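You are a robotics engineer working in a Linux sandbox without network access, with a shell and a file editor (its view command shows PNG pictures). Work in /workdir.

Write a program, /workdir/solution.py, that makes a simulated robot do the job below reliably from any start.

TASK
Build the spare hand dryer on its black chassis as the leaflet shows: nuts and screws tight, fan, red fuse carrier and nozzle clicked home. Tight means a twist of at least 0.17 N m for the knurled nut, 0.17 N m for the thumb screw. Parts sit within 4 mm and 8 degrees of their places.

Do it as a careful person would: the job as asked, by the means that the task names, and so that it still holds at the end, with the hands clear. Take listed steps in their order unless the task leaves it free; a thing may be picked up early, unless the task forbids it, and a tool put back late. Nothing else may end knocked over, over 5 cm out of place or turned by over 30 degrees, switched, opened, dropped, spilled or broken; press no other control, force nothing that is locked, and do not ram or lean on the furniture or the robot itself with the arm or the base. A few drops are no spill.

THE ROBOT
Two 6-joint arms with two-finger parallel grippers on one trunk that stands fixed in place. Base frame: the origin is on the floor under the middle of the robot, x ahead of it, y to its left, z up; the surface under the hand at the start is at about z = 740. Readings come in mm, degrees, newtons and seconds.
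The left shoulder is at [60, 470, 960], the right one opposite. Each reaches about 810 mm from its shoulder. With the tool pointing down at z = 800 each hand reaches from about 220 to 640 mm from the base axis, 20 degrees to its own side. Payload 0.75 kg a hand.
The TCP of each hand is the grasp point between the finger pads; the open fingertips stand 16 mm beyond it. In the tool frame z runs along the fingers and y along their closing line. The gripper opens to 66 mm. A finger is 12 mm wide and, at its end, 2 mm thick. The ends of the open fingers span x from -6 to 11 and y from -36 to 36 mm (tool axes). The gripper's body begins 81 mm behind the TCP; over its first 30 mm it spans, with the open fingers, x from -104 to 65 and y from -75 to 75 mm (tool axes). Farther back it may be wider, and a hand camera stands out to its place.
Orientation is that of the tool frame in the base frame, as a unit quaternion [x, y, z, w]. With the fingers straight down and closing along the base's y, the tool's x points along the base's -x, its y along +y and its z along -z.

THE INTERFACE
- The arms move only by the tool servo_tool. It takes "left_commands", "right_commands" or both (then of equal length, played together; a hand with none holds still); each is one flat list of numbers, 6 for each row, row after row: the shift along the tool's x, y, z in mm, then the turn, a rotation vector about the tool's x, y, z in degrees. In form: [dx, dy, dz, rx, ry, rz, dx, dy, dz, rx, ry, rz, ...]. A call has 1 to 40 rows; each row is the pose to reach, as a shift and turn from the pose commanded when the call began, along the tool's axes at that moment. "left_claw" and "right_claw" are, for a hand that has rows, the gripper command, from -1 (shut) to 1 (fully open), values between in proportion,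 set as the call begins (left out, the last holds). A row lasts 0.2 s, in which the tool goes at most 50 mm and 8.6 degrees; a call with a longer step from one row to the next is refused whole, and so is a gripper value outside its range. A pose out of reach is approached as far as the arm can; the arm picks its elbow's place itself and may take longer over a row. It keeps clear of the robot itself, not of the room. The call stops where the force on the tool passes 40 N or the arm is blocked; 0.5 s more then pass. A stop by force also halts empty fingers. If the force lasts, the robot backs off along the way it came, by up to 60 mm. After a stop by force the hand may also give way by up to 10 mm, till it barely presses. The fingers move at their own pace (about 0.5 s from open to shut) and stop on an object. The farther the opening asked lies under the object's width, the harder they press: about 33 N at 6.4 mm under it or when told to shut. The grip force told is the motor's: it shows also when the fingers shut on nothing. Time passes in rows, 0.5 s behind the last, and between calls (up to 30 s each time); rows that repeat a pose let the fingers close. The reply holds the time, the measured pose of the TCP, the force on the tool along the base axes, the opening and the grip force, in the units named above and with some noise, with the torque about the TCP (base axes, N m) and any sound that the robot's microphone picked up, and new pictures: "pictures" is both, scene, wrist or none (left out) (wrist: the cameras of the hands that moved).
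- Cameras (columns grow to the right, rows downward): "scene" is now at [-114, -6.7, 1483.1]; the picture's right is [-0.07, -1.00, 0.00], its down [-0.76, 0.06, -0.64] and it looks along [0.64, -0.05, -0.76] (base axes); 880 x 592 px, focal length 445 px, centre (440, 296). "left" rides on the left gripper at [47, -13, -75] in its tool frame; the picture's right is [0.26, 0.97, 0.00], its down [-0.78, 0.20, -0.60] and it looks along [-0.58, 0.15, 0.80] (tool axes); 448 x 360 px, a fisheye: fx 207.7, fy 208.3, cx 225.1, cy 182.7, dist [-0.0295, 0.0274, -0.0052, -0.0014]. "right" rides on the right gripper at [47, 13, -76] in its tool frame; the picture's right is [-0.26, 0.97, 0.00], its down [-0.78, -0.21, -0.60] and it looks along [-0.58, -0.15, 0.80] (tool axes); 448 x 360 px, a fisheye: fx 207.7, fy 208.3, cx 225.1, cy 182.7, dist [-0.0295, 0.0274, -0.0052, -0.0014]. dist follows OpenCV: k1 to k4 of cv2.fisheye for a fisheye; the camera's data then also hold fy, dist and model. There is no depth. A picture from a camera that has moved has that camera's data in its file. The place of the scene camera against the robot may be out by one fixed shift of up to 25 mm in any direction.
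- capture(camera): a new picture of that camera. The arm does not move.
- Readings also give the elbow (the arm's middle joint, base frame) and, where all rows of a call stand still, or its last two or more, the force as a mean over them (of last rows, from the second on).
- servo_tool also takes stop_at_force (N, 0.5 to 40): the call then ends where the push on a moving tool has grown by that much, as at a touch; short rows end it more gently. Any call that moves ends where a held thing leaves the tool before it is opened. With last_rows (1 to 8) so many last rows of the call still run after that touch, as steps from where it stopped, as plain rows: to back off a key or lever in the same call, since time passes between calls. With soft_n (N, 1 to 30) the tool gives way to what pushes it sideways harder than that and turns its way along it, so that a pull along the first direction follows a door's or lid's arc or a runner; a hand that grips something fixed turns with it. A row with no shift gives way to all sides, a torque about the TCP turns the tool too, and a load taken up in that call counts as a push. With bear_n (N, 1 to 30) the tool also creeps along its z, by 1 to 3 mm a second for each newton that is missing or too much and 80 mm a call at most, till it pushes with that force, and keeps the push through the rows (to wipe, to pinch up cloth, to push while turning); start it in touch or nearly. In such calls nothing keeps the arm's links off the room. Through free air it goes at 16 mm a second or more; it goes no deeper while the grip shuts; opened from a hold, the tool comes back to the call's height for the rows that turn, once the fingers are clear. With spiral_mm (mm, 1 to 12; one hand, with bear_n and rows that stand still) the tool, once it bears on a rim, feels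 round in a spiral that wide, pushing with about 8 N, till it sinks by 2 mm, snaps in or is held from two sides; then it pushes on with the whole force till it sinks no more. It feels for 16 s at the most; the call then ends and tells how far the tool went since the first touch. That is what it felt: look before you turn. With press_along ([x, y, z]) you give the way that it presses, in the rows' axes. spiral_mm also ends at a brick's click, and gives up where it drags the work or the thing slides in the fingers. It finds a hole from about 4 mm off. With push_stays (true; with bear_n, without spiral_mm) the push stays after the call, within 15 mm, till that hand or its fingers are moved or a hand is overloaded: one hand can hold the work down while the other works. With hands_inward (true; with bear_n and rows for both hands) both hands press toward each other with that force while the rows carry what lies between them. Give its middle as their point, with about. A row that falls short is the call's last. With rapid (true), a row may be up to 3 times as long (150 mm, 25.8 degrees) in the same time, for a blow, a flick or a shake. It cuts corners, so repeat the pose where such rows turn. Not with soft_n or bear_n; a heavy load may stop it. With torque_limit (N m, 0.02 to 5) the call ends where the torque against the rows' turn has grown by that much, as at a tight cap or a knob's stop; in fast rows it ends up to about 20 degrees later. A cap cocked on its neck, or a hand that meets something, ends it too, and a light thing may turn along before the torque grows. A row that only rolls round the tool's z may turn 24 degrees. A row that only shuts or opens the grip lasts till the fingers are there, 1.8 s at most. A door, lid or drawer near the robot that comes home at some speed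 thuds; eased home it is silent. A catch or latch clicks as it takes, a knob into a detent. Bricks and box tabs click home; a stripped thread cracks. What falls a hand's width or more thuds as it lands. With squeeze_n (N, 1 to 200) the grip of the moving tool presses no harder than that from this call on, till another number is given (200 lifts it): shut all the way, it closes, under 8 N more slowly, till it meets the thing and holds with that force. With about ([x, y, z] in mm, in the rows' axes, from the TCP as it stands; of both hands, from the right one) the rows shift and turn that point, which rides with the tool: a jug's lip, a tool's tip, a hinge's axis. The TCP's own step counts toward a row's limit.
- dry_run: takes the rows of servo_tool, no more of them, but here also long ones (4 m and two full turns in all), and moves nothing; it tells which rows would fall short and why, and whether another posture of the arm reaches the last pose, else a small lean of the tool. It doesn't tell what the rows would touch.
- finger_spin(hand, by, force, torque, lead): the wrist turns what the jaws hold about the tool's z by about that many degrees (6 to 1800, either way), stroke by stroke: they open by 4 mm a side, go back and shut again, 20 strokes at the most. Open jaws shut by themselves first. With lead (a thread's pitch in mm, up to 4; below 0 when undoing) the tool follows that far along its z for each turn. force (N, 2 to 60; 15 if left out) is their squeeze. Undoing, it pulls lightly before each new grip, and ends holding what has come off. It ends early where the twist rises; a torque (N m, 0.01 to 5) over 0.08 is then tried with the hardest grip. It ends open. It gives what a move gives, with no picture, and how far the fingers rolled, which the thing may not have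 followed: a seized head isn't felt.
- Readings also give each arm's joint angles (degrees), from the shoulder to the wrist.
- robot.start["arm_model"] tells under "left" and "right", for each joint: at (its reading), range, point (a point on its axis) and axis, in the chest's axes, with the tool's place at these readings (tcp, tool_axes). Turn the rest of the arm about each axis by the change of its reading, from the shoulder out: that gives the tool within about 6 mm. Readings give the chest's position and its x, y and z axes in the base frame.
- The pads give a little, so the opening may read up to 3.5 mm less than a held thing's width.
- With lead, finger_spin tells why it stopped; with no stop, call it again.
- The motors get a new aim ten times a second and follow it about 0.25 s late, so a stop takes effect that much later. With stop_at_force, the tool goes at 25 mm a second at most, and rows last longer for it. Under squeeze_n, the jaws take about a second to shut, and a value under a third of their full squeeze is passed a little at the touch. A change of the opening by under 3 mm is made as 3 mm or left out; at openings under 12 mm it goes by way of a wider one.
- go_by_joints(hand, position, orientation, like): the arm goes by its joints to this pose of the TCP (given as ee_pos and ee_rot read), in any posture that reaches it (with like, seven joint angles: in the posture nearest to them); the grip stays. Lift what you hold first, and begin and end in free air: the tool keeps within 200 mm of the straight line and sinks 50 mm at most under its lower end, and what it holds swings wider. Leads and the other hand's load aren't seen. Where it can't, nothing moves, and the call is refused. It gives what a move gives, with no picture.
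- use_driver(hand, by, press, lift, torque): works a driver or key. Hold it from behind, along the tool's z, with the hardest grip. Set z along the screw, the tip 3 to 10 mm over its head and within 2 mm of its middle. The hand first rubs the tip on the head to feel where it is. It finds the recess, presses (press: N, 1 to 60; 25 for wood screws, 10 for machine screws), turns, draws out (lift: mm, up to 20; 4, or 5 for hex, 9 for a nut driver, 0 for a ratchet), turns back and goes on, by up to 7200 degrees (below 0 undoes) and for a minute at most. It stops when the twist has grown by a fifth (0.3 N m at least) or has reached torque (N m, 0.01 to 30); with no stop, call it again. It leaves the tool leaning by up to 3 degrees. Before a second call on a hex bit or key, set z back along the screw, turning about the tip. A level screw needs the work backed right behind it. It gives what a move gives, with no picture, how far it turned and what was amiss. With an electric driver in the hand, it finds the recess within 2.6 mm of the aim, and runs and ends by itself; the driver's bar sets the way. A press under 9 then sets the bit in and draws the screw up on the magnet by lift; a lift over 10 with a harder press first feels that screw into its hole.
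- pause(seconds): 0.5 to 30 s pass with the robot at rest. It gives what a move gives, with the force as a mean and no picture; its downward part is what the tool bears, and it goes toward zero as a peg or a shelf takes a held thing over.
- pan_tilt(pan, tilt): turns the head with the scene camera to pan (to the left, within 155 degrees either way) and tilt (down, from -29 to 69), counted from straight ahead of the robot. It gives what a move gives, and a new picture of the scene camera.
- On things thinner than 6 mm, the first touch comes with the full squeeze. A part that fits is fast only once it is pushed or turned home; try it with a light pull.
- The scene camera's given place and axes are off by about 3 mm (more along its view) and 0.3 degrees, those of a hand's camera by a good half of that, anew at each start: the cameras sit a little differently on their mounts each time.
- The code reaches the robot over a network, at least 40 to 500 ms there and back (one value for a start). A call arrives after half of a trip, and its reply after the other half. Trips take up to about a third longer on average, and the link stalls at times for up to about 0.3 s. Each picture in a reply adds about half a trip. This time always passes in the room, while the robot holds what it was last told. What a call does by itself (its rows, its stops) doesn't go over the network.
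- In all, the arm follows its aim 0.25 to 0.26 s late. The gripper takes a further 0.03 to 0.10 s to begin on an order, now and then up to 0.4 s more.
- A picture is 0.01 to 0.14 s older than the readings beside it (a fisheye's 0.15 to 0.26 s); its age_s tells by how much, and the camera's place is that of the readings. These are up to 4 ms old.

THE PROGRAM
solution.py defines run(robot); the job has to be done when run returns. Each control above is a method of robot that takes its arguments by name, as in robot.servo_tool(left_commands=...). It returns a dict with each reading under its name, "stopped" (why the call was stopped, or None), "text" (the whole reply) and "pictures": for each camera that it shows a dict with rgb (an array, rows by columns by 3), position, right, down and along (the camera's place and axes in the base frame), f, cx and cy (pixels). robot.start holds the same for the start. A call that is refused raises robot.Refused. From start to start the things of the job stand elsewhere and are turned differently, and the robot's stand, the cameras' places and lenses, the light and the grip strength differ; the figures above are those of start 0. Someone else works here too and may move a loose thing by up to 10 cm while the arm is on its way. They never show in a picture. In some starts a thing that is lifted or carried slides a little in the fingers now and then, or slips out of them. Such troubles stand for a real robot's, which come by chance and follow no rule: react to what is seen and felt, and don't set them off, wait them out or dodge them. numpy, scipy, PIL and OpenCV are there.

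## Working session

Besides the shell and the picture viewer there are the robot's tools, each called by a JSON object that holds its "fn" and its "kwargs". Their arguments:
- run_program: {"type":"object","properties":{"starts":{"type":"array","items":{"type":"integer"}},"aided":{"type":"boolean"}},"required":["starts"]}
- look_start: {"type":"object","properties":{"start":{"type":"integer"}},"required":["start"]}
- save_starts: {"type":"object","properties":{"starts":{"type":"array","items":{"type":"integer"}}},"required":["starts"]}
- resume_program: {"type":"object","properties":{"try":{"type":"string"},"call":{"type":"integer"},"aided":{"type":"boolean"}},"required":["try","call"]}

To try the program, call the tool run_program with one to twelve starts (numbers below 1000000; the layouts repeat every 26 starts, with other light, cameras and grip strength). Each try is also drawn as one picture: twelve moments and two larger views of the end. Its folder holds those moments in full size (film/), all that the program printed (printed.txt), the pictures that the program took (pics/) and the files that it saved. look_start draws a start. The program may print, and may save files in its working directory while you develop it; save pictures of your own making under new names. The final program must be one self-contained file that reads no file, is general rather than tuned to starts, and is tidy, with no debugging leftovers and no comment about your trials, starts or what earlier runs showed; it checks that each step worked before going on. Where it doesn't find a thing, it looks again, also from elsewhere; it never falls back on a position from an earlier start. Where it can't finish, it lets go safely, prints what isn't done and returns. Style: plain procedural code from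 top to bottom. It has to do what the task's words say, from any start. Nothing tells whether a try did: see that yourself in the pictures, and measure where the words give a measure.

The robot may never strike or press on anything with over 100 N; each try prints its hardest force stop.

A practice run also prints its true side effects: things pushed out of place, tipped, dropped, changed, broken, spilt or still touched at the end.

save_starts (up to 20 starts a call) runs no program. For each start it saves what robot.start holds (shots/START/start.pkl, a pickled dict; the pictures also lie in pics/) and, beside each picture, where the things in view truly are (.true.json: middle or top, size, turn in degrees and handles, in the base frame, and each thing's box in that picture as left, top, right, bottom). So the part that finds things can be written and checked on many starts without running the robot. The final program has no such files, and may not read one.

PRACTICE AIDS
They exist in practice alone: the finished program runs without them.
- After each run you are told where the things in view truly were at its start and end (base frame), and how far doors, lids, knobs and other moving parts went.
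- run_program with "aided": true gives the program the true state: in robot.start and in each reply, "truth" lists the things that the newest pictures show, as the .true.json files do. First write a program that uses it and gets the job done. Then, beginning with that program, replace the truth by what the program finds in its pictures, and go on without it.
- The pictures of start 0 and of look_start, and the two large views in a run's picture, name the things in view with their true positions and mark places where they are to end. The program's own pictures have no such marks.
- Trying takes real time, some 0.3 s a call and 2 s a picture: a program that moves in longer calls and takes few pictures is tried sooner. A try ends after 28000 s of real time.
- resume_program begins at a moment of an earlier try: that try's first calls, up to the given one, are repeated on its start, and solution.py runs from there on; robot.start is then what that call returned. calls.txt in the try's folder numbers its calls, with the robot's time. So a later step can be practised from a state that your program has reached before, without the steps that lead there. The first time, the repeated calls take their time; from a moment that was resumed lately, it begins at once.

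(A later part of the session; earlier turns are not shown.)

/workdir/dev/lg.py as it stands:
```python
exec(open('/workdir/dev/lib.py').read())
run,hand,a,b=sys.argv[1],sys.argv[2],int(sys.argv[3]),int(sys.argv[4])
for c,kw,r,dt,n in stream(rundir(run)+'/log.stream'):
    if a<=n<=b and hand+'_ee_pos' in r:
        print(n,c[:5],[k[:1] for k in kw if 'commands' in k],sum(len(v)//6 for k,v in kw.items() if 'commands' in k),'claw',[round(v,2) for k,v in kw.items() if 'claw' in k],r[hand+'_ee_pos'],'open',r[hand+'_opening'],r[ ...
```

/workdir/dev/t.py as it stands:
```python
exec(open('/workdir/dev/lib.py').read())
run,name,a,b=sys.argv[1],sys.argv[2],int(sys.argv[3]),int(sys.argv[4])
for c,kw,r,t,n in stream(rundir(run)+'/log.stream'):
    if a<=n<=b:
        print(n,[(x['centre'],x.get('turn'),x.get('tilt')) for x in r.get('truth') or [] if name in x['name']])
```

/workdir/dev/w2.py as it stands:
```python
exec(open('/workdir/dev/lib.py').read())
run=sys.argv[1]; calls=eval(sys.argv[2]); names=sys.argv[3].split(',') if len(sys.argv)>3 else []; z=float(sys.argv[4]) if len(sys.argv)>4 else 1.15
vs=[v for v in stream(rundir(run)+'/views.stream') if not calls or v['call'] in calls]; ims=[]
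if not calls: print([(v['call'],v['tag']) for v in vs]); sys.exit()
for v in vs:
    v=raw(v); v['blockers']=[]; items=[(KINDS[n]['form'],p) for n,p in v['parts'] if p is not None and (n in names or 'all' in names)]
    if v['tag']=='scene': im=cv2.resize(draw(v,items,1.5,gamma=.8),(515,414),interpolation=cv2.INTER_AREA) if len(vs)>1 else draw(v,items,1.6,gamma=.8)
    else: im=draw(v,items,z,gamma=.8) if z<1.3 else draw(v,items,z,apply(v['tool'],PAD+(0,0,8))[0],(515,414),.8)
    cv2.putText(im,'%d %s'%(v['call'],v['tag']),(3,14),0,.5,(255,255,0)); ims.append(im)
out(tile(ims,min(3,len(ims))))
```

{"fn": "run_program", "kwargs": {"starts": [254,237,259,247,256,242,248,251,253,255,240,258], "aided": true}}

```text
start 254: the program ran to its end; ended at 3976 s after 1493 calls; force stops 0; side effects: none; picture: runs/047_start254/film.png
truly, at the start (base frame, mm): motor middle [595.0, 161.0, 774.0], turned -153.0 degrees; dryer cover middle [530.0, -483.0, 802.0], turned 19.0 degrees; heater cassette middle [465.0, -19.0, 777.0], turned 170.0 degrees; sensor board middle [351.0, 209.0, 776.0], turned 63.0 degrees; air filter middle [485.0, 116.0, 777.0], turned -2.0 degrees; capacitor middle [497.0, 32.0, 775.0], turned 88.0 degrees; motor mount middle [361.0, 98.0, 755.0], turned 141.0 degrees; fan wheel middle [622.0, 28.0, 758.0], turned -154.0 degrees; fuse carrier middle [311.0, -202.0, 755.0], turned 53.0 degrees; nozzle middle [356.0, -499.0, 762.0], turned -178.0 degrees; knurled nut middle [418.0, 163.0, 756.0], turned 100.0 degrees; thumb screw middle [355.0, -11.0, 760.0], turned 165.0 degrees; knurled nut middle [415.0, 47.0, 756.0], turned -96.0 degrees; thumb screw middle [360.0, -383.0, 764.0], turned 90.0 degrees; grey work board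 middle [485.0, -170.0, 751.0], turned -90.0 degrees; dryer chassis middle [520.0, -170.0, 795.0], turned -90.0 degrees
truly, at the end (base frame, mm): motor middle [550.0, -164.0, 802.0], turned -82.0 degrees; dryer cover middle [504.0, -170.0, 806.0], turned -83.0 degrees; heater cassette middle [473.0, -174.0, 781.0], turned 97.0 degrees; sensor board middle [430.0, -179.0, 781.0], turned -83.0 degrees; air filter middle [485.0, -239.0, 781.0], turned 97.0 degrees; capacitor middle [483.0, -109.0, 779.0], turned 88.0 degrees; motor mount middle [543.0, -105.0, 771.0], turned 72.0 degrees; fuse carrier middle [429.0, -118.0, 769.0], turned 96.0 degrees; nozzle middle [468.0, -175.0, 858.0], turned 97.0 degrees; thumb screw middle [581.0, -89.0, 845.0], turned 173.0 degrees; knurled nut middle [543.0, -106.0, 788.0], turned -53.0 degrees; thumb screw middle [428.0, -249.0, 845.0], turned -61.0 degrees
real 9266

start 237: the program ran to its end; ended at 4318 s after 1710 calls; force stops 1, the hardest at 147 N; side effects: none; picture: runs/047_start237/film.png
truly, at the start (base frame, mm): motor middle [617.0, 384.0, 771.0], turned 92.0 degrees; dryer cover middle [480.0, -215.0, 802.0], turned -90.0 degrees; heater cassette middle [454.0, 391.0, 777.0], turned -67.0 degrees; sensor board middle [515.0, 292.0, 776.0], turned 151.0 degrees; air filter middle [423.0, 278.0, 777.0], turned -78.0 degrees; capacitor middle [523.0, 368.0, 775.0], turned 107.0 degrees; motor mount middle [253.0, -65.0, 750.0], turned -91.0 degrees; motor mount middle [531.0, 236.0, 755.0], turned -95.0 degrees; fan wheel middle [475.0, 173.0, 758.0], turned 0.0 degrees; fuse carrier middle [609.0, 80.0, 755.0], turned -47.0 degrees; nozzle middle [334.0, -305.0, 762.0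], turned 88.0 degrees; knurled nut middle [250.0, 326.0, 751.0], turned -86.0 degrees; thumb screw middle [279.0, 171.0, 760.0], turned -176.0 degrees; knurled nut middle [313.0, 412.0, 756.0], turned 170.0 degrees; thumb screw middle [312.0, -242.0, 760.0], turned -129.0 degrees; grey work board middle [435.0, 30.0, 751.0], turned -90.0 degrees
truly, at the end (base frame, mm): dryer cover middle [445.0, -1.0, 806.0], turned -96.0 degrees; heater cassette middle [415.0, 3.0, 781.0], turned -97.0 degrees; sensor board middle [371.0, 7.0, 781.0], turned 83.0 degrees; nozzle middle [409.0, 3.0, 858.0], turned -96.0 degrees; thumb screw middle [539.0, 58.0, 845.0], turned -74.0 degrees; thumb screw middle [352.0, -59.0, 845.0], turned -71.0 degrees
real 9173

start 259: the program ran to its end; ended at 3294 s after 1273 calls; force stops 0; side effects: none; picture: runs/047_start259/film.png
truly, at the start (base frame, mm): motor middle [562.0, 358.0, 774.0], turned 105.0 degrees; dryer cover middle [461.0, -306.0, 802.0], turned -87.0 degrees; heater cassette middle [412.0, 238.0, 777.0], turned -9.0 degrees; sensor board middle [318.0, 342.0, 776.0], turned -118.0 degrees; air filter middle [412.0, 330.0, 777.0], turned -39.0 degrees; capacitor middle [351.0, 282.0, 775.0], turned -78.0 degrees; motor mount middle [255.0, 155.0, 750.0], turned -90.0 degrees; motor mount middle [550.0, 163.0, 755.0], turned 36.0 degrees; fan wheel middle [283.0, 29.0, 758.0], turned 77.0 degrees; fuse carrier middle [598.0, 151.0, 756.0], turned -98.0 degrees; nozzle middle [298.0, -259.0, 762.0], turned 152.0 degrees; knurled nut middle [566.0, 220.0, 756.0], turned 103.0 degrees; thumb screw middle [294.0, -334.0, 760.0], turned 169.0 degrees; knurled nut middle [309.0,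 173.0, 756.0], turned -88.0 degrees; thumb screw middle [310.0, -183.0, 764.0], turned 90.0 degrees; grey work board middle [435.0, 30.0, 751.0], turned -90.0 degrees
truly, at the end (base frame, mm): dryer cover middle [459.0, 23.0, 806.0], turned -89.0 degrees; heater cassette middle [428.0, 23.0, 781.0], turned -88.0 degrees; sensor board middle [383.0, 22.0, 781.0], turned 92.0 degrees; nozzle middle [423.0, 23.0, 857.0], turned 91.0 degrees; thumb screw middle [375.0, -47.0, 845.0], turned -152.0 degrees; thumb screw middle [543.0, 95.0, 845.0], turned 174.0 degrees
real 6678

start 247: the program ran to its end; ended at 2935 s after 1046 calls; force stops 24, the hardest at 51 N; side effects: dryer cover is still touched; dryer screw is still touched; dryer filter does not stay where it was left; dryer sensor does not stay where it was left; dryer fuse does not stay where it was left; picture: runs/047_start247/film.png
truly, at the start (base frame, mm): motor middle [615.0, 314.0, 774.0], turned -3.0 degrees; dryer cover middle [534.0, -358.0, 802.0], turned 164.0 degrees; heater cassette middle [487.0, 250.0, 777.0], turned -33.0 degrees; sensor board middle [335.0, 188.0, 776.0], turned 17.0 degrees; air filter middle [648.0, 207.0, 777.0], turned -156.0 degrees; capacitor middle [316.0, 90.0, 775.0], turned -130.0 degrees; motor mount middle [486.0, -190.0, 755.0], turned -64.0 degrees; motor mount middle [398.0, 125.0, 755.0], turned 89.0 degrees; fan wheel middle [627.0, 81.0, 758.0], turned -35.0 degrees; fuse carrier middle [539.0, 50.0, 756.0], turned -85.0 degrees; nozzle middle [365.0, -411.0, 762.0], turned 72.0 degrees; knurled nut middle [350.0, 234.0, 756.0], turned 12.0 degrees; thumb screw middle [345.0, -13.0, 760.0], turned 65.0 degrees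; knurled nut middle [331.0, 296.0, 756.0], turned -78.0 degrees; thumb screw middle [388.0, -344.0, 760.0], turned -6.0 degrees; grey work board middle [485.0, -70.0, 751.0], turned -90.0 degrees
truly, at the end (base frame, mm): motor middle [395.0, -31.0, 804.0], turned -43.0 degrees; dryer cover middle [365.0, -64.0, 810.0], turned -43.0 degrees; heater cassette middle [342.0, -88.0, 785.0], turned 137.0 degrees; sensor board middle [312.0, -122.0, 787.0], turned 137.0 degrees; air filter middle [393.0, -132.0, 785.0], turned -43.0 degrees; capacitor middle [308.0, -34.0, 783.0], turned -134.0 degrees; motor mount middle [438.0, -71.0, 773.0], turned 100.0 degrees; motor mount middle [352.0, 7.0, 773.0], turned 123.0 degrees; fan wheel middle [396.0, -30.0, 824.0], turned -136.0 degrees; fuse carrier middle [274.0, -74.0, 775.0], turned -43.0 degrees; nozzle middle [366.0, -411.0, 762.0], turned 72.0 degrees; knurled nut middle [438.0, -71.0, 790.0], turned 98.0 degrees; thumb screw middle [290.0, -8.0, 751.0], turned 102.0 degrees; knurled nut middle [353.0, 8.0, 790.0], turned 76.0 degrees; thumb screw middle [374.0, 46.0, 852.0], turned -146.0 degrees; dryer chassis middle [364.0, -65.0, 798.0], turned -43.0 degrees
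real 5760

start 256: the program ran to its end; ended at 1716 s after 607 calls; force stops 0; side effects: none; picture: runs/047_start256/film.png
truly, at the start (base frame, mm): motor middle [545.0, 235.0, 774.0], turned 65.0 degrees; dryer cover middle [480.0, -365.0, 802.0], turned -90.0 degrees; heater cassette middle [372.0, 248.0, 777.0], turned 53.0 degrees; sensor board middle [266.0, 212.0, 776.0], turned 76.0 degrees; air filter middle [342.0, 154.0, 777.0], turned 170.0 degrees; capacitor middle [305.0, -52.0, 775.0], turned 144.0 degrees; motor mount middle [597.0, 90.0, 755.0], turned -93.0 degrees; motor mount middle [363.0, 33.0, 755.0], turned -2.0 degrees; fan wheel middle [550.0, 32.0, 758.0], turned 90.0 degrees; fuse carrier middle [463.0, 88.0, 756.0], turned -136.0 degrees; nozzle middle [307.0, -437.0, 762.0], turned 145.0 degrees; knurled nut middle [270.0, 49.0, 756.0], turned 149.0 degrees; thumb screw middle [293.0, -241.0, 761.0], turned -173.0 degrees; knurled nut middle [386.0, 168.0, 756.0], turned -133.0 degrees; thumb screw middle [310.0, -333.0, 764.0], turned 90.0 degrees; grey work board middle [435.0, -120.0, 751.0], turned -90.0 degrees
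truly, at the end (base frame, mm): motor middle [395.0, 25.0, 771.0], turned -13.0 degrees; dryer cover middle [480.0, -365.0, 802.0], turned -90.0 degrees; heater cassette middle [372.0, 248.0, 777.0], turned 54.0 degrees; sensor board middle [266.0, 212.0, 776.0], turned 76.0 degrees; air filter middle [342.0, 154.0, 777.0], turned 170.0 degrees; capacitor middle [305.0, -52.0, 775.0], turned 144.0 degrees; motor mount middle [517.0, -177.0, 771.0], turned -105.0 degrees; motor mount middle [517.0, -62.0, 771.0], turned 0.0 degrees; fan wheel middle [550.0, 32.0, 758.0], turned 90.0 degrees; fuse carrier middle [463.0, 88.0, 756.0], turned -136.0 degrees; nozzle middle [307.0, -437.0, 762.0], turned 145.0 degrees; knurled nut middle [270.0, 49.0, 756.0], turned 149.0 degrees; thumb screw middle [293.0, -241.0, 761.0], turned -173.0 degrees; knurled nut middle [386.0, 168.0, 756.0], turned -133.0 degrees; thumb screw middle [310.0, -333.0, 764.0], turned 90.0 degrees; dryer chassis middle [470.0, -120.0, 795.0], turned -90.0 degrees
real 2198

start 242: the program ran to its end; ended at 4283 s after 1780 calls; force stops 1, the hardest at 43 N; side effects: none; picture: runs/047_start242/film.png
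truly, at the start (base frame, mm): motor middle [450.0, 9.0, 774.0], turned -111.0 degrees; dryer cover middle [533.0, -453.0, 802.0], turned -83.0 degrees; heater cassette middle [348.0, -60.0, 777.0], turned 126.0 degrees; sensor board middle [514.0, 142.0, 776.0], turned -33.0 degrees; air filter middle [450.0, 194.0, 777.0], turned 163.0 degrees; capacitor middle [365.0, 247.0, 752.0], turned -179.0 degrees; motor mount middle [306.0, 149.0, 750.0], turned -106.0 degrees; motor mount middle [329.0, -259.0, 755.0], turned 163.0 degrees; fan wheel middle [623.0, 108.0, 758.0], turned 165.0 degrees; fuse carrier middle [524.0, 1.0, 756.0], turned 84.0 degrees; nozzle middle [366.0, -453.0, 762.0], turned 27.0 degrees; knurled nut middle [594.0, 235.0, 751.0], turned -180.0 degrees; thumb screw middle [513.0, -286.0, 760.0], turned 144.0 degrees; knurled nut middle [410.0, 123.0, 756.0], turned -135.0 degrees; thumb screw middle [360.0, -383.0, 764.0], turned 90.0 degrees; grey work board middle [485.0, -170.0, 751.0], turned -90.0 degrees
truly, at the end (base frame, mm): dryer cover middle [505.0, -179.0, 806.0], turned -82.0 degrees; nozzle middle [469.0, -183.0, 857.0], turned -82.0 degrees; thumb screw middle [430.0, -259.0, 845.0], turned -106.0 degrees; thumb screw middle [582.0, -99.0, 845.0], turned 50.0 degrees
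real 8342

start 248: the program ran to its end; ended at 3405 s after 1409 calls; force stops 0; side effects: none; picture: runs/047_start248/film.png
truly, at the start (base frame, mm): motor middle [607.0, 206.0, 774.0], turned -50.0 degrees; dryer cover middle [502.0, -491.0, 802.0], turned 0.0 degrees; heater cassette middle [488.0, 17.0, 777.0], turned -170.0 degrees; sensor board middle [362.0, -107.0, 776.0], turned -97.0 degrees; air filter middle [395.0, -24.0, 777.0], turned 78.0 degrees; capacitor middle [338.0, 107.0, 775.0], turned 42.0 degrees; motor mount middle [473.0, 231.0, 750.0], turned -179.0 degrees; motor mount middle [306.0, 230.0, 746.0], turned -110.0 degrees; fan wheel middle [600.0, -18.0, 758.0], turned 90.0 degrees; fuse carrier middle [511.0, 224.0, 755.0], turned 153.0 degrees; nozzle middle [362.0, -439.0, 762.0], turned -9.0 degrees; knurled nut middle [339.0, 31.0, 756.0], turned -14.0 degrees; thumb screw middle [362.0, -206.0, 760.0], turned 14.0 degrees; knurled nut middle [503.0, 119.0, 756.0], turned -37.0 degrees; thumb screw middle [360.0, -383.0, 764.0], turned 90.0 degrees; grey work board middle [485.0, -170.0, 751.0], turned -90.0 degrees
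truly, at the end (base frame, mm): motor middle [541.0, -145.0, 802.0], turned -75.0 degrees; dryer cover middle [497.0, -157.0, 806.0], turned -75.0 degrees; sensor board middle [423.0, -176.0, 781.0], turned -75.0 degrees; capacitor middle [467.0, -101.0, 779.0], turned 75.0 degrees; motor mount middle [526.0, -89.0, 771.0], turned 116.0 degrees; fan wheel middle [541.0, -145.0, 823.0], turned 81.0 degrees; fuse carrier middle [415.0, -117.0, 769.0], turned 105.0 degrees; nozzle middle [462.0, -167.0, 858.0], turned -74.0 degrees; knurled nut middle [526.0, -89.0, 788.0], turned -71.0 degrees; thumb screw middle [562.0, -68.0, 845.0], turned 42.0 degrees; thumb screw middle [432.0, -246.0, 845.0], turned 75.0 degrees
real 7203

start 251: the program ran to its end; ended at 3482 s after 1284 calls; force stops 0; side effects: none; picture: runs/047_start251/film.png
truly, at the start (base frame, mm): motor middle [600.0, 212.0, 774.0], turned -87.0 degrees; dryer cover middle [524.0, -297.0, 802.0], turned -2.0 degrees; heater cassette middle [529.0, 304.0, 777.0], turned 46.0 degrees; sensor board middle [323.0, 308.0, 776.0], turned -114.0 degrees; air filter middle [387.0, 309.0, 777.0], turned 76.0 degrees; capacitor middle [455.0, 360.0, 752.0], turned 3.0 degrees; motor mount middle [488.0, 162.0, 755.0], turned 106.0 degrees; motor mount middle [303.0, -45.0, 750.0], turned 90.0 degrees; fan wheel middle [600.0, 82.0, 758.0], turned 90.0 degrees; fuse carrier middle [424.0, 238.0, 756.0], turned 123.0 degrees; nozzle middle [360.0, -375.0, 762.0], turned -90.0 degrees; knurled nut middle [536.0, 122.0, 756.0], turned 162.0 degrees; thumb screw middle [322.0, -251.0, 760.0], turned 108.0 degrees; knurled nut middle [516.0, 210.0, 756.0], turned 36.0 degrees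; thumb screw middle [393.0, -288.0, 760.0], turned 177.0 degrees; grey work board middle [485.0, -70.0, 751.0], turned -90.0 degrees
truly, at the end (base frame, mm): dryer cover middle [519.0, -67.0, 806.0], turned -87.0 degrees; nozzle middle [483.0, -68.0, 857.0], turned 93.0 degrees; thumb screw middle [437.0, -140.0, 845.0], turned 83.0 degrees; thumb screw middle [603.0, 5.0, 845.0], turned 43.0 degrees
real 6674

start 253: the program ran to its end; ended at 4282 s after 1464 calls; force stops 1, the hardest at 40 N; side effects: dryer cover is still touched; picture: runs/047_start253/film.png
truly, at the start (base frame, mm): motor middle [673.0, 311.0, 774.0], turned 168.0 degrees; dryer cover middle [562.0, -198.0, 802.0], turned -8.0 degrees; heater cassette middle [556.0, 409.0, 777.0], turned -165.0 degrees; sensor board middle [700.0, 206.0, 776.0], turned -73.0 degrees; air filter middle [544.0, 348.0, 777.0], turned 55.0 degrees; capacitor middle [448.0, 240.0, 775.0], turned 106.0 degrees; motor mount middle [539.0, 249.0, 755.0], turned -82.0 degrees; motor mount middle [407.0, 68.0, 755.0], turned 170.0 degrees; fan wheel middle [632.0, 194.0, 758.0], turned -35.0 degrees; fuse carrier middle [403.0, -88.0, 756.0], turned 107.0 degrees; nozzle middle [410.0, -275.0, 762.0], turned -90.0 degrees; knurled nut middle [384.0, 244.0, 756.0], turned 135.0 degrees; thumb screw middle [357.0, 197.0, 751.0], turned -58.0 degrees; knurled nut middle [412.0, 396.0, 756.0], turned -38.0 degrees; thumb screw middle [410.0, -183.0, 764.0], turned 90.0 degrees; grey work board middle [535.0, 30.0, 751.0], turned -90.0 degrees
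truly, at the end (base frame, mm): motor middle [623.0, 52.0, 802.0], turned -93.0 degrees; dryer cover middle [578.0, 53.0, 806.0], turned -93.0 degrees; nozzle middle [412.0, -274.0, 762.0], turned -90.0 degrees; thumb screw middle [668.0, 119.0, 845.0], turned -30.0 degrees; thumb screw middle [412.0, -182.0, 764.0], turned 90.0 degrees; grey work board middle [537.0, 31.0, 751.0], turned -90.0 degrees; hand dryer leaflet middle [869.0, -11.0, 873.0], turned -81.0 degrees
real 10445

start 255: the program ran to its end; ended at 3468 s after 1409 calls; force stops 1, the hardest at 40 N; side effects: none; picture: runs/047_start255/film.png
truly, at the start (base frame, mm): motor middle [610.0, 282.0, 774.0], turned 96.0 degrees; dryer cover middle [537.0, -345.0, 802.0], turned 171.0 degrees; heater cassette middle [534.0, 129.0, 777.0], turned -94.0 degrees; sensor board middle [323.0, -121.0, 776.0], turned -161.0 degrees; air filter middle [316.0, 158.0, 777.0], turned 72.0 degrees; capacitor middle [374.0, 313.0, 775.0], turned -161.0 degrees; motor mount middle [531.0, 205.0, 755.0], turned -106.0 degrees; motor mount middle [327.0, 330.0, 750.0], turned -44.0 degrees; fan wheel middle [440.0, 177.0, 758.0], turned -20.0 degrees; fuse carrier middle [435.0, 301.0, 756.0], turned -179.0 degrees; nozzle middle [380.0, -416.0, 762.0], turned -72.0 degrees; knurled nut middle [320.0, 33.0, 756.0], turned -48.0 degrees; thumb screw middle [506.0, -196.0, 760.0], turned -170.0 degrees; knurled nut middle [553.0, 336.0, 751.0], turned 175.0 degrees; thumb screw middle [393.0, -331.0, 760.0], turned 15.0 degrees; grey work board middle [485.0, -70.0, 751.0], turned -90.0 degrees
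truly, at the end (base frame, mm): dryer cover middle [526.0, -65.0, 806.0], turned -88.0 degrees; nozzle middle [490.0, -66.0, 857.0], turned -87.0 degrees; thumb screw middle [442.0, -136.0, 845.0], turned -129.0 degrees; thumb screw middle [610.0, 6.0, 845.0], turned -102.0 degrees
real 7132

start 240: the program ran to its end; ended at 3285 s after 1311 calls; force stops 1, the hardest at 40 N; side effects: none; picture: runs/047_start240/film.png
truly, at the start (base frame, mm): motor middle [388.0, 265.0, 774.0], turned -1.0 degrees; dryer cover middle [473.0, -406.0, 802.0], turned 81.0 degrees; heater cassette middle [453.0, 142.0, 777.0], turned -122.0 degrees; sensor board middle [287.0, 19.0, 776.0], turned -158.0 degrees; air filter middle [388.0, 179.0, 777.0], turned -146.0 degrees; capacitor middle [352.0, 20.0, 775.0], turned -150.0 degrees; motor mount middle [326.0, -184.0, 755.0], turned 40.0 degrees; motor mount middle [296.0, -56.0, 755.0], turned -152.0 degrees; fan wheel middle [572.0, 36.0, 758.0], turned 5.0 degrees; fuse carrier middle [571.0, 193.0, 756.0], turned 56.0 degrees; nozzle middle [312.0, -465.0, 762.0], turned -4.0 degrees; knurled nut middle [483.0, 26.0, 756.0], turned -88.0 degrees; thumb screw middle [285.0, -124.0, 760.0], turned 115.0 degrees; knurled nut middle [537.0, 131.0, 756.0], turned -169.0 degrees; thumb screw middle [289.0, -369.0, 761.0], turned -32.0 degrees; grey work board middle [435.0, -120.0, 751.0], turned -90.0 degrees
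truly, at the end (base frame, mm): motor middle [504.0, -129.0, 802.0], turned -86.0 degrees; dryer cover middle [459.0, -130.0, 806.0], turned -87.0 degrees; heater cassette middle [428.0, -133.0, 781.0], turned -87.0 degrees; sensor board middle [383.0, -136.0, 781.0], turned 93.0 degrees; air filter middle [434.0, -199.0, 781.0], turned -87.0 degrees; capacitor middle [442.0, -70.0, 779.0], turned -167.0 degrees; motor mount middle [502.0, -71.0, 771.0], turned 109.0 degrees; fan wheel middle [504.0, -129.0, 823.0], turned 170.0 degrees; fuse carrier middle [387.0, -75.0, 769.0], turned 92.0 degrees; nozzle middle [423.0, -133.0, 857.0], turned -86.0 degrees; thumb screw middle [541.0, -57.0, 845.0], turned -121.0 degrees; thumb screw middle [377.0, -205.0, 845.0], turned -154.0 degrees
real 6682

start 258: the program ran to its end; ended at 4275 s after 1503 calls; force stops 0; side effects: none; picture: runs/047_start258/film.png
truly, at the start (base frame, mm): motor middle [326.0, 179.0, 774.0], turned -84.0 degrees; dryer cover middle [530.0, -215.0, 802.0], turned -90.0 degrees; heater cassette middle [564.0, 364.0, 777.0], turned -161.0 degrees; sensor board middle [462.0, 215.0, 776.0], turned 67.0 degrees; air filter middle [326.0, 296.0, 777.0], turned -19.0 degrees; capacitor middle [430.0, 382.0, 775.0], turned 149.0 degrees; motor mount middle [539.0, -90.0, 755.0], turned -111.0 degrees; motor mount middle [393.0, 204.0, 755.0], turned 1.0 degrees; fan wheel middle [541.0, 182.0, 758.0], turned -75.0 degrees; fuse carrier middle [564.0, 262.0, 756.0], turned 120.0 degrees; nozzle middle [353.0, -318.0, 762.0], turned 155.0 degrees; knurled nut middle [488.0, 276.0, 756.0], turned -54.0 degrees; thumb screw middle [328.0, -54.0, 760.0], turned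 116.0 degrees; knurled nut middle [341.0, 40.0, 756.0], turned 179.0 degrees; thumb screw middle [390.0, -202.0, 760.0], turned 155.0 degrees; grey work board middle [485.0, 30.0, 751.0], turned -90.0 degrees
truly, at the end (base frame, mm): dryer cover middle [528.0, 34.0, 806.0], turned -90.0 degrees; nozzle middle [493.0, 35.0, 858.0], turned -90.0 degrees; thumb screw middle [616.0, 102.0, 845.0], turned -153.0 degrees; thumb screw middle [443.0, -35.0, 845.0], turned 52.0 degrees
real 9329
```

```bash
cd /workdir; for s in 254 237 259 247 256 242 248 251 253 255 240 258; do echo "== $s"; grep "Trouble\|FAILED\|STOPPED\|SHORT\|  room\|TRUTH\|aside\|ABORT\|thud\|Error" runs/047_start$s/debug.txt | grep -v "Trouble: the [a-z]* arm was stopped" | sed 's/(the readings are.*//; s/; the commanded.*//' | cut -c1-150 | head -24; done
```

```text
== 254
 220   room ((86.0, 69.0, 83), array([-18.  ,  31.18,   0.  ])) ['fan wheel']
 220   aside fan wheel 10003
 220 Trouble: the fan wheel cannot be put aside.
 232   room ((86.0, 69.0, 83), array([ 0., 36.,  0.])) ['fan wheel']
 232   aside fan wheel 10003
 232 Trouble: the fan wheel cannot be put aside.
 245   room ((86.0, 69.0, 83), array([-18.  ,  31.18,   0.  ])) ['fan wheel']
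 245   aside fan wheel 10003
 245 Trouble: the fan wheel cannot be put aside.
 258   room ((86.0, 69.0, 83), array([-19.05,  11.  ,   0.  ])) []
 480 Trouble: the knurled nut does not show on its thread.
 804   room None ['heater cassette']
 804   aside heater cassette 37
== 237
 249 STOPPED stopped in row 8 (left hand): the held thing left the tool
 291 Trouble: the motor is not where it was.
 753 STOPPED stopped in row 6 (right hand): the force on the tool passed its limit at 147 N 
 911   room ((86.0, 69.0, 83), array([-24.  , -41.57,   0.  ])) []
 921 STOPPED stopped in row 8 (left hand): the arm was blocked
 936   room ((86.0, 69.0, 83), array([-18.  , -31.18,   0.  ])) []
 949 STOPPED stopped in row 8 (left hand): the arm was blocked
 963   room ((86.0, 69.0, 83), array([-11.  , -19.05,   0.  ])) []
 985   room ((86.0, 69.0, 83), array([-19.05, -11.  ,   0.  ])) []
1006   room ((86.0, 69.0, 83), array([-11.  , -19.05,   0.  ])) []
1027   room ((-86.0, -69.0, 83), array([-22.,   0.,   0.])) []
1128 Trouble: the fuse carrier does not go into its place.
1194 Trouble: the capacitor is not where it was.
== 259
 756   room ((-86.0, -69.0, 83), array([-22.,   0.,   0.])) []
== 247
 739 Trouble: the air filter is not in the fingers.
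1010 STOPPED stopped in row 6 (right hand): the force on the tool passed its limit at 40 N 
1011 STOPPED stopped in row 8 (right hand): the force on the tool passed its limit at 40 N 
1012 STOPPED stopped in row 9 (right hand): the force on the tool passed its limit at 40 N 
1013 STOPPED stopped in row 10 (right hand): the force on the tool passed its limit at 40 N 
1014 STOPPED stopped in row 8 (right hand): the force on the tool passed its limit at 40 N 
1015 STOPPED stopped in row 8 (right hand): the force on the tool passed its limit at 40 N 
1015 FAILED thumb screw it does not work
1016 STOPPED stopped in row 8 (right hand): the force on the tool passed its limit at 40 N 
    raise Trouble('it does not work')
<run_path>.Trouble: it does not work
    raise Trouble('the %s arm was %s' % (arm['name'], reply['stopped'] or 'short of its goal'))
1017 STOPPED stopped in row 9 (right hand): the force on the tool passed its limit at 40 N 
1018 STOPPED stopped in row 14 (right hand): the force on the tool passed its limit at 40 N 
1020 STOPPED stopped in row 5 (right hand): the force on the tool passed its limit at 48 N 
1022 STOPPED stopped in row 8 (right hand): the force on the tool passed its limit at 51 N 
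1024 STOPPED stopped in row 8 (right hand): the force on the tool passed its limit at 44 N 
1026 STOPPED stopped in row 8 (right hand): the force on the tool passed its limit at 43 N 
1026 FAILED thumb screw it does not work
1028 STOPPED stopped in row 8 (right hand): the force on the tool passed its limit at 45 N 
    raise Trouble('it does not work')
<run_path>.Trouble: it does not work
    raise Trouble('the %s arm was %s' % (arm['name'], reply['stopped'] or 'short of its goal'))
1029 STOPPED stopped in row 6 (right hand): the force on the tool passed its limit at 40 N 
== 256
 274 STOPPED stopped in row 14 (right hand): the held thing left the tool
 349 Trouble: the motor is not to be found.
 412 Trouble: the motor is not to be found.
 481 Trouble: the motor is not to be found.
 544 Trouble: the motor is not to be found.
 607 Trouble: the motor is not to be found.
 607 FAILED motor it does not work
 607 ABORTED
== 242
1338 Trouble: the thumb screw does not go into its place.
1375 STOPPED stopped in row 9 (left hand): the force on the tool passed its limit at 43 N 
1486 Trouble: the thumb screw does not go into its place.
1724 Trouble: the nozzle is not where it was.
1733 Trouble: the nozzle is not where it was.
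1742 Trouble: the nozzle is not where it was.
1751 Trouble: the nozzle is not where it was.
1760 Trouble: the nozzle is not where it was.
== 248
 318   room ((86.0, 69.0, 83), array([-11.  ,  19.05,   0.  ])) []
 702   room None ['heater cassette']
 702   aside heater cassette 41
== 251
== 253
 187   room None ['cover']
 187   aside cover 81
 352 Trouble: the motor does not go into its place.
1160 Trouble: the capacitor is not where it was.
1199   room ((86.0, 69.0, 83), array([22.,  0.,  0.])) []
1284 STOPPED stopped in row 5 (left hand): the force on the tool passed its limit at 40 N 
1464 ABORTED
== 255
1008 STOPPED stopped in row 2 (right hand): the force on the tool passed its limit at 40 N 
1355 Trouble: the nozzle is not where it was.
== 240
 435 STOPPED stopped in row 5 (right hand): the force on the tool passed its limit at 40 N 
 446 Trouble: the knurled nut does not show on its thread.
 456 Trouble: the knurled nut does not show on its thread.
 466 Trouble: the knurled nut does not show on its thread.
 476 Trouble: the knurled nut does not show on its thread.
 486 Trouble: the knurled nut does not show on its thread.
 486 FAILED knurled nut it does not work
== 258
 181   room None ['cover']
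 181   aside cover 199
 743 Trouble: the air filter does not show in its place.
1060 Trouble: the thumb screw does not go into its place.
```

```bash
cd /workdir; awk '$1>=735 && $1<=775' runs/047_start237/debug.txt | cut -c1-170; python dev/lg.py 047_start237 right 746 756 | cut -c1-170; python dev/w2.py 047_start237 "[]" | tr ')' '\n' | awk -F'[(,]' '$3>=735 && $3<=775' | tr '\n' ' '
```

```text
 735    thread 4.5 [ 0.15 -0.9   0.08] [1.97 0.09 1.88] 1.42
 736    leg 9 4.62 0.07 -0.03 [0.5 1.2]
 737    leg 18 4.75 0.15 -0.03 [1. 1.]
 739    leg 9 4.88 0.09 -0.01 [-0.7  0.2]
 740    leg 18 5.0 0.15 -0.0 [-0.4  0.3]
 742    thread 5.0 [-0.52  0.4  -0.19] [1.45 0.49 1.11] 1.35
 743    leg 9 5.12 0.07 -0.02 [ 0.3 -0.2]
 744    leg 18 5.25 0.1 -0.06 [ 0.7 -0.1]
 746    leg 9 5.38 0.06 -0.03 [-0.2 -0.9]
 747    leg 18 5.5 0.17 0.01 [-0.5 -0.2]
 749    thread 5.5 [ 0.72  0.48 -0.31] [2.16 0.97 0.49] 1.32
 753 STOPPED stopped in row 6 (right hand): the force on the tool passed its limit at 147 N (the readings are from after the stop); the commanded pose is now the measured
 753 Trouble: the right arm was stopped in row 6 (right hand): the force on the tool passed its limit at 147 N (the readings are from after the stop); the commanded pose 
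 757    sight chassis [1.08 0.16 0.19 0.02 0.05 1.19] 0.82 1118
 759    sight chassis [ 0.52  0.48 -0.41  0.12  0.01  0.  ] 0.69 1235
 761    turning right 18 25.0
 764    thread 5.5 [ 0.16  0.97 -0.84] [ 0.16  0.97 -0.04] 1.23
746 servo ['r'] 12 claw [-1.0] [520.1, -29.7, 799.0] open 21.4 31.1 F [3.9, 4.1, -5.3] T [0.22, -0.08, 0.06]  
747 servo ['r'] 10 claw [-1.0] [521.1, -29.1, 800.7] open 21.4 30.9 F [-16.2, -20.9, 0.8] T [0.24, -0.07, 0.14]  
748 servo ['r'] 18 claw [0.0] [519.0, -27.6, 800.1] open 33.3 0.2 F [-20.3, -15.0, 3.0] T [-0.07, -0.15, -0.15]  
749 servo ['r'] 2 claw [] [519.2, -27.6, 800.1] open 33.3 0.0 F [-19.0, -13.7, 2.6] T [-0.04, -0.1, -0.13]  
750 servo ['r'] 4 claw [] [522.0, -29.1, 797.6] open 33.3 0.1 F [-19.8, -14.0, 2.8] T [-0.04, -0.1, -0.04]  
751 servo ['r'] 6 claw [] [522.2, -28.4, 800.7] open 33.3 0.0 F [16.2, 12.4, -4.3] T [0.0, 0.05, 0.08]  
752 servo ['r'] 6 claw [] [520.8, -27.5, 800.9] open 33.3 0.0 F [9.3, 6.9, -5.4] T [0.09, -0.05, 0.03]  
753 servo ['r'] 6 claw [] [520.7, -21.1, 811.7] open 33.3 0.0 F [10.4, 12.4, -2.5] T [-0.03, -0.06, -0.02] stopped in row 6 (right hand): the force on the tool passed  
754 servo ['r'] 25 claw [] [315.0, -505.4, 1056.7] open 33.3 0.1 F [7.9, 0.4, 3.4] T [-0.05, -0.13, -0.08]  
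755 go_by [] 0 claw [] [319.2, -505.8, 1046.9] open 33.3 0.2 F [0.1, 1.2, 3.0] T [-0.07, 0.14, -0.06]  
756 servo ['l'] 17 claw [] [319.0, -505.7, 1046.1] open 33.3 0.1 F [0.0, 0.7, 2.1] T [0.02, 0.0, -0.11]  
, (735, 'on_thread' , (742, 'on_thread' , (749, 'on_thread' , (757, 'find_work' , (759, 'find_work' , (761, 'scene' , (764, 'on_thread' 
```

```bash
cd /workdir; awk '$1>=975 && $1<=1012' runs/047_start247/debug.txt | cut -c1-170; python dev/lg.py 047_start247 right 996 1013 | cut -c1-150;  python dev/t.py 047_start247 "thumb" 990 1013 | awk '{k=$0; sub(/^[0-9]+ /,"",k); if (k!=p) print; p=k}'; python dev/t.py 047_start247 "cover" 990 1013 | awk '{k=$0; sub(/^[0-9]+ /,"",k); if (k!=p) print; p=k}'
```

```text
 981    seat [ 0.56 -0.93 -0.19 -0.26  0.24  0.09] 0.74
 981 @ cover clock 2773 real 5188 cpu 252 rss 382
 981 Done: cover.
 983   plan 99 right True 40.0
 986    seen [ 1.83 -0.45 -0.01  0.03  0.05  0.05] 1.18
 989    at [ 0.27  0.69  0.29  0.17 -0.09 -0.21]
 992    hold [-0.35  0.08  0.    0.15 -2.53 -0.22] 1.62 22.4 [-0.5  0.1  0.3  0.2 -2.8 -0.7] 1.64
 995    hold [ 0.1   0.    0.03  0.02  0.28 -0.03] 1.32 22.4 [-0.4  0.   1.1  0.1  0.5 -0.8] 1.34
 995    sight cover [ 0.46  0.46  0.24  0.03 -0.03 -0.01] 0.8 404
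 998    land [-0.88 -0.63 -3.19 -0.06 -0.08  0.18] 4.2
1000    thread 0.2 0.2 -3.0
1001    land [-0.51 -0.22 -2.79 -0.03 -0.19  0.14] 4.9
1003    thread -0.4 0.2 -4.1
1004    land [-3.53  2.72 -3.18 -0.35  0.28  0.3 ] 8.8
1006    thread 0.1 0.1 -1.2
1007    land [-3.49  2.85 -3.18 -0.32  0.35  0.42] 10.0
1009    thread 0.3 2.4 -10.2
1010 STOPPED stopped in row 6 (right hand): the force on the tool passed its limit at 40 N (the readings are from after the stop); the commanded pose is now the measured 
1010 Trouble: the right arm was stopped in row 6 (right hand): the force on the tool passed its limit at 40 N (the readings are from after the stop); the commanded pose i
1011 STOPPED stopped in row 8 (right hand): the force on the tool passed its limit at 40 N (the readings are from after the stop); the commanded pose is now the measured 
1011 Trouble: the right arm was stopped in row 8 (right hand): the force on the tool passed its limit at 40 N (the readings are from after the stop); the commanded pose i
1012 STOPPED stopped in row 9 (right hand): the force on the tool passed its limit at 40 N (the readings are from after the stop); the commanded pose is now the measured 
1012 Trouble: the right arm was stopped in row 9 (right hand): the force on the tool passed its limit at 40 N (the readings are from after the stop); the commanded pose i
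996 servo ['r'] 4 claw [] [603.6, 0.5, 886.7] open 22.4 33.0 F [18.5, 14.6, -0.9] T [-0.1, 0.17, 0.01]  
997 servo ['r'] 4 claw [] [602.7, 0.8, 885.5] open 22.4 33.0 F [22.5, 18.3, -2.3] T [-0.13, 0.18, -0.11]  
998 servo ['r'] 10 claw [] [601.2, 0.7, 873.7] open 22.4 33.3 F [-7.5, -7.7, 4.2] T [-0.12, 0.1, 0.08]  
999 servo ['r'] 6 claw [] [599.2, 3.2, 873.3] open 22.4 33.5 F [-15.0, -15.9, 1.5] T [0.15, 0.0, 0.16]  
1000 servo ['r'] 5 claw [] [599.3, 3.2, 873.5] open 22.4 33.0 F [-16.0, -15.2, -3.0] T [0.18, -0.24, -0.07]  
1001 servo ['r'] 13 claw [] [601.5, 1.1, 874.1] open 22.4 33.2 F [-14.3, -11.7, 4.9] T [0.07, -0.2, -0.03]  
1002 servo ['r'] 6 claw [] [599.1, 3.1, 873.1] open 22.4 32.4 F [-14.1, -15.8, 2.0] T [-0.06, -0.09, 0.18]  
1003 servo ['r'] 5 claw [] [599.0, 3.1, 873.3] open 22.4 33.2 F [-16.0, -16.3, -4.1] T [0.08, -0.31, -0.02]  
1004 servo ['r'] 13 claw [] [598.7, 4.3, 873.7] open 22.4 32.9 F [-3.7, -1.4, 8.8] T [-0.5, 0.32, -0.13]  
1005 servo ['r'] 6 claw [] [596.5, 6.9, 873.2] open 22.4 33.4 F [-15.2, -17.8, 2.6] T [0.03, -0.05, 0.18]  
1006 servo ['r'] 5 claw [] [596.5, 6.8, 873.3] open 22.4 32.6 F [-6.5, -3.7, -1.2] T [0.02, -0.34, -0.09]  
1007 servo ['r'] 13 claw [] [598.8, 4.4, 873.7] open 22.4 32.4 F [8.3, 8.6, 10.0] T [-0.48, 0.3, -0.08]  
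1008 servo ['r'] 6 claw [] [597.0, 7.1, 873.4] open 22.4 32.9 F [-15.6, -15.8, 2.5] T [0.17, -0.13, 0.15]  
1009 servo ['r'] 5 claw [] [596.4, 5.9, 875.8] open 22.4 33.0 F [-11.9, -12.9, -10.2] T [0.15, -0.28, 0.13]  
1010 servo ['r'] 11 claw [] [583.5, -5.2, 873.6] open 22.4 33.1 F [7.9, 7.0, -0.8] T [-0.13, 0.17, 0.16] stopped in row 6 (right hand): the force on t
1011 servo ['r'] 21 claw [] [548.2, 7.5, 873.4] open 22.4 33.6 F [-26.3, -23.4, 4.6] T [0.05, 0.08, -0.05] stopped in row 8 (right hand): the force on
1012 servo ['r'] 20 claw [] [523.6, 12.2, 872.6] open 22.4 33.6 F [-25.8, -24.9, 1.9] T [0.09, -0.15, -0.07] stopped in row 9 (right hand): the force 
1013 servo ['r'] 18 claw [] [501.8, 17.8, 872.6] open 22.4 32.6 F [-22.6, -23.5, -3.3] T [0.13, -0.17, -0.1] stopped in row 10 (right hand): the force
990 [([346.0, -13.0, 760.0], None, 0), ([389.0, -343.0, 761.0], None, 1)]
991 [([346.0, -13.0, 760.0], None, 0), ([389.0, -344.0, 782.0], None, 1)]
993 [([346.0, -13.0, 760.0], None, 0), ([602.0, 1.0, 861.0], None, 4)]
994 [([346.0, -13.0, 760.0], None, 0), ([609.0, 0.0, 865.0], None, 2)]
996 [([346.0, -13.0, 760.0], None, 0), ([609.0, 1.0, 864.0], None, 2)]
997 [([346.0, -13.0, 760.0], None, 0), ([608.0, 1.0, 863.0], None, 2)]
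998 [([346.0, -13.0, 760.0], None, 0), ([607.0, 1.0, 851.0], None, 0)]
1004 [([346.0, -13.0, 760.0], None, 0), ([604.0, 4.0, 851.0], None, 0)]
1007 [([346.0, -13.0, 760.0], None, 0), ([604.0, 5.0, 851.0], None, 0)]
1009 [([346.0, -13.0, 760.0], None, 0), ([604.0, 4.0, 853.0], None, 1)]
1010 [([346.0, -13.0, 760.0], None, 0), ([590.0, -8.0, 851.0], None, 0)]
1011 [([346.0, -13.0, 760.0], None, 0), ([554.0, 4.0, 852.0], None, 2)]
1012 [([329.0, -16.0, 761.0], None, 90), ([530.0, 8.0, 851.0], None, 0)]
1013 [([300.0, -18.0, 752.0], None, 180), ([508.0, 12.0, 851.0], None, 0)]
990 [([522.0, -69.0, 806.0], None, 0)]
1004 [([520.0, -68.0, 806.0], None, 0)]
1007 [([520.0, -67.0, 806.0], None, 0)]
1009 [([520.0, -68.0, 808.0], None, 1)]
1010 [([507.0, -80.0, 806.0], None, 0)]
1011 [([481.0, -80.0, 809.0], None, 2)]
1012 [([462.0, -80.0, 806.0], None, 0)]
1013 [([448.0, -80.0, 806.0], None, 0)]
```

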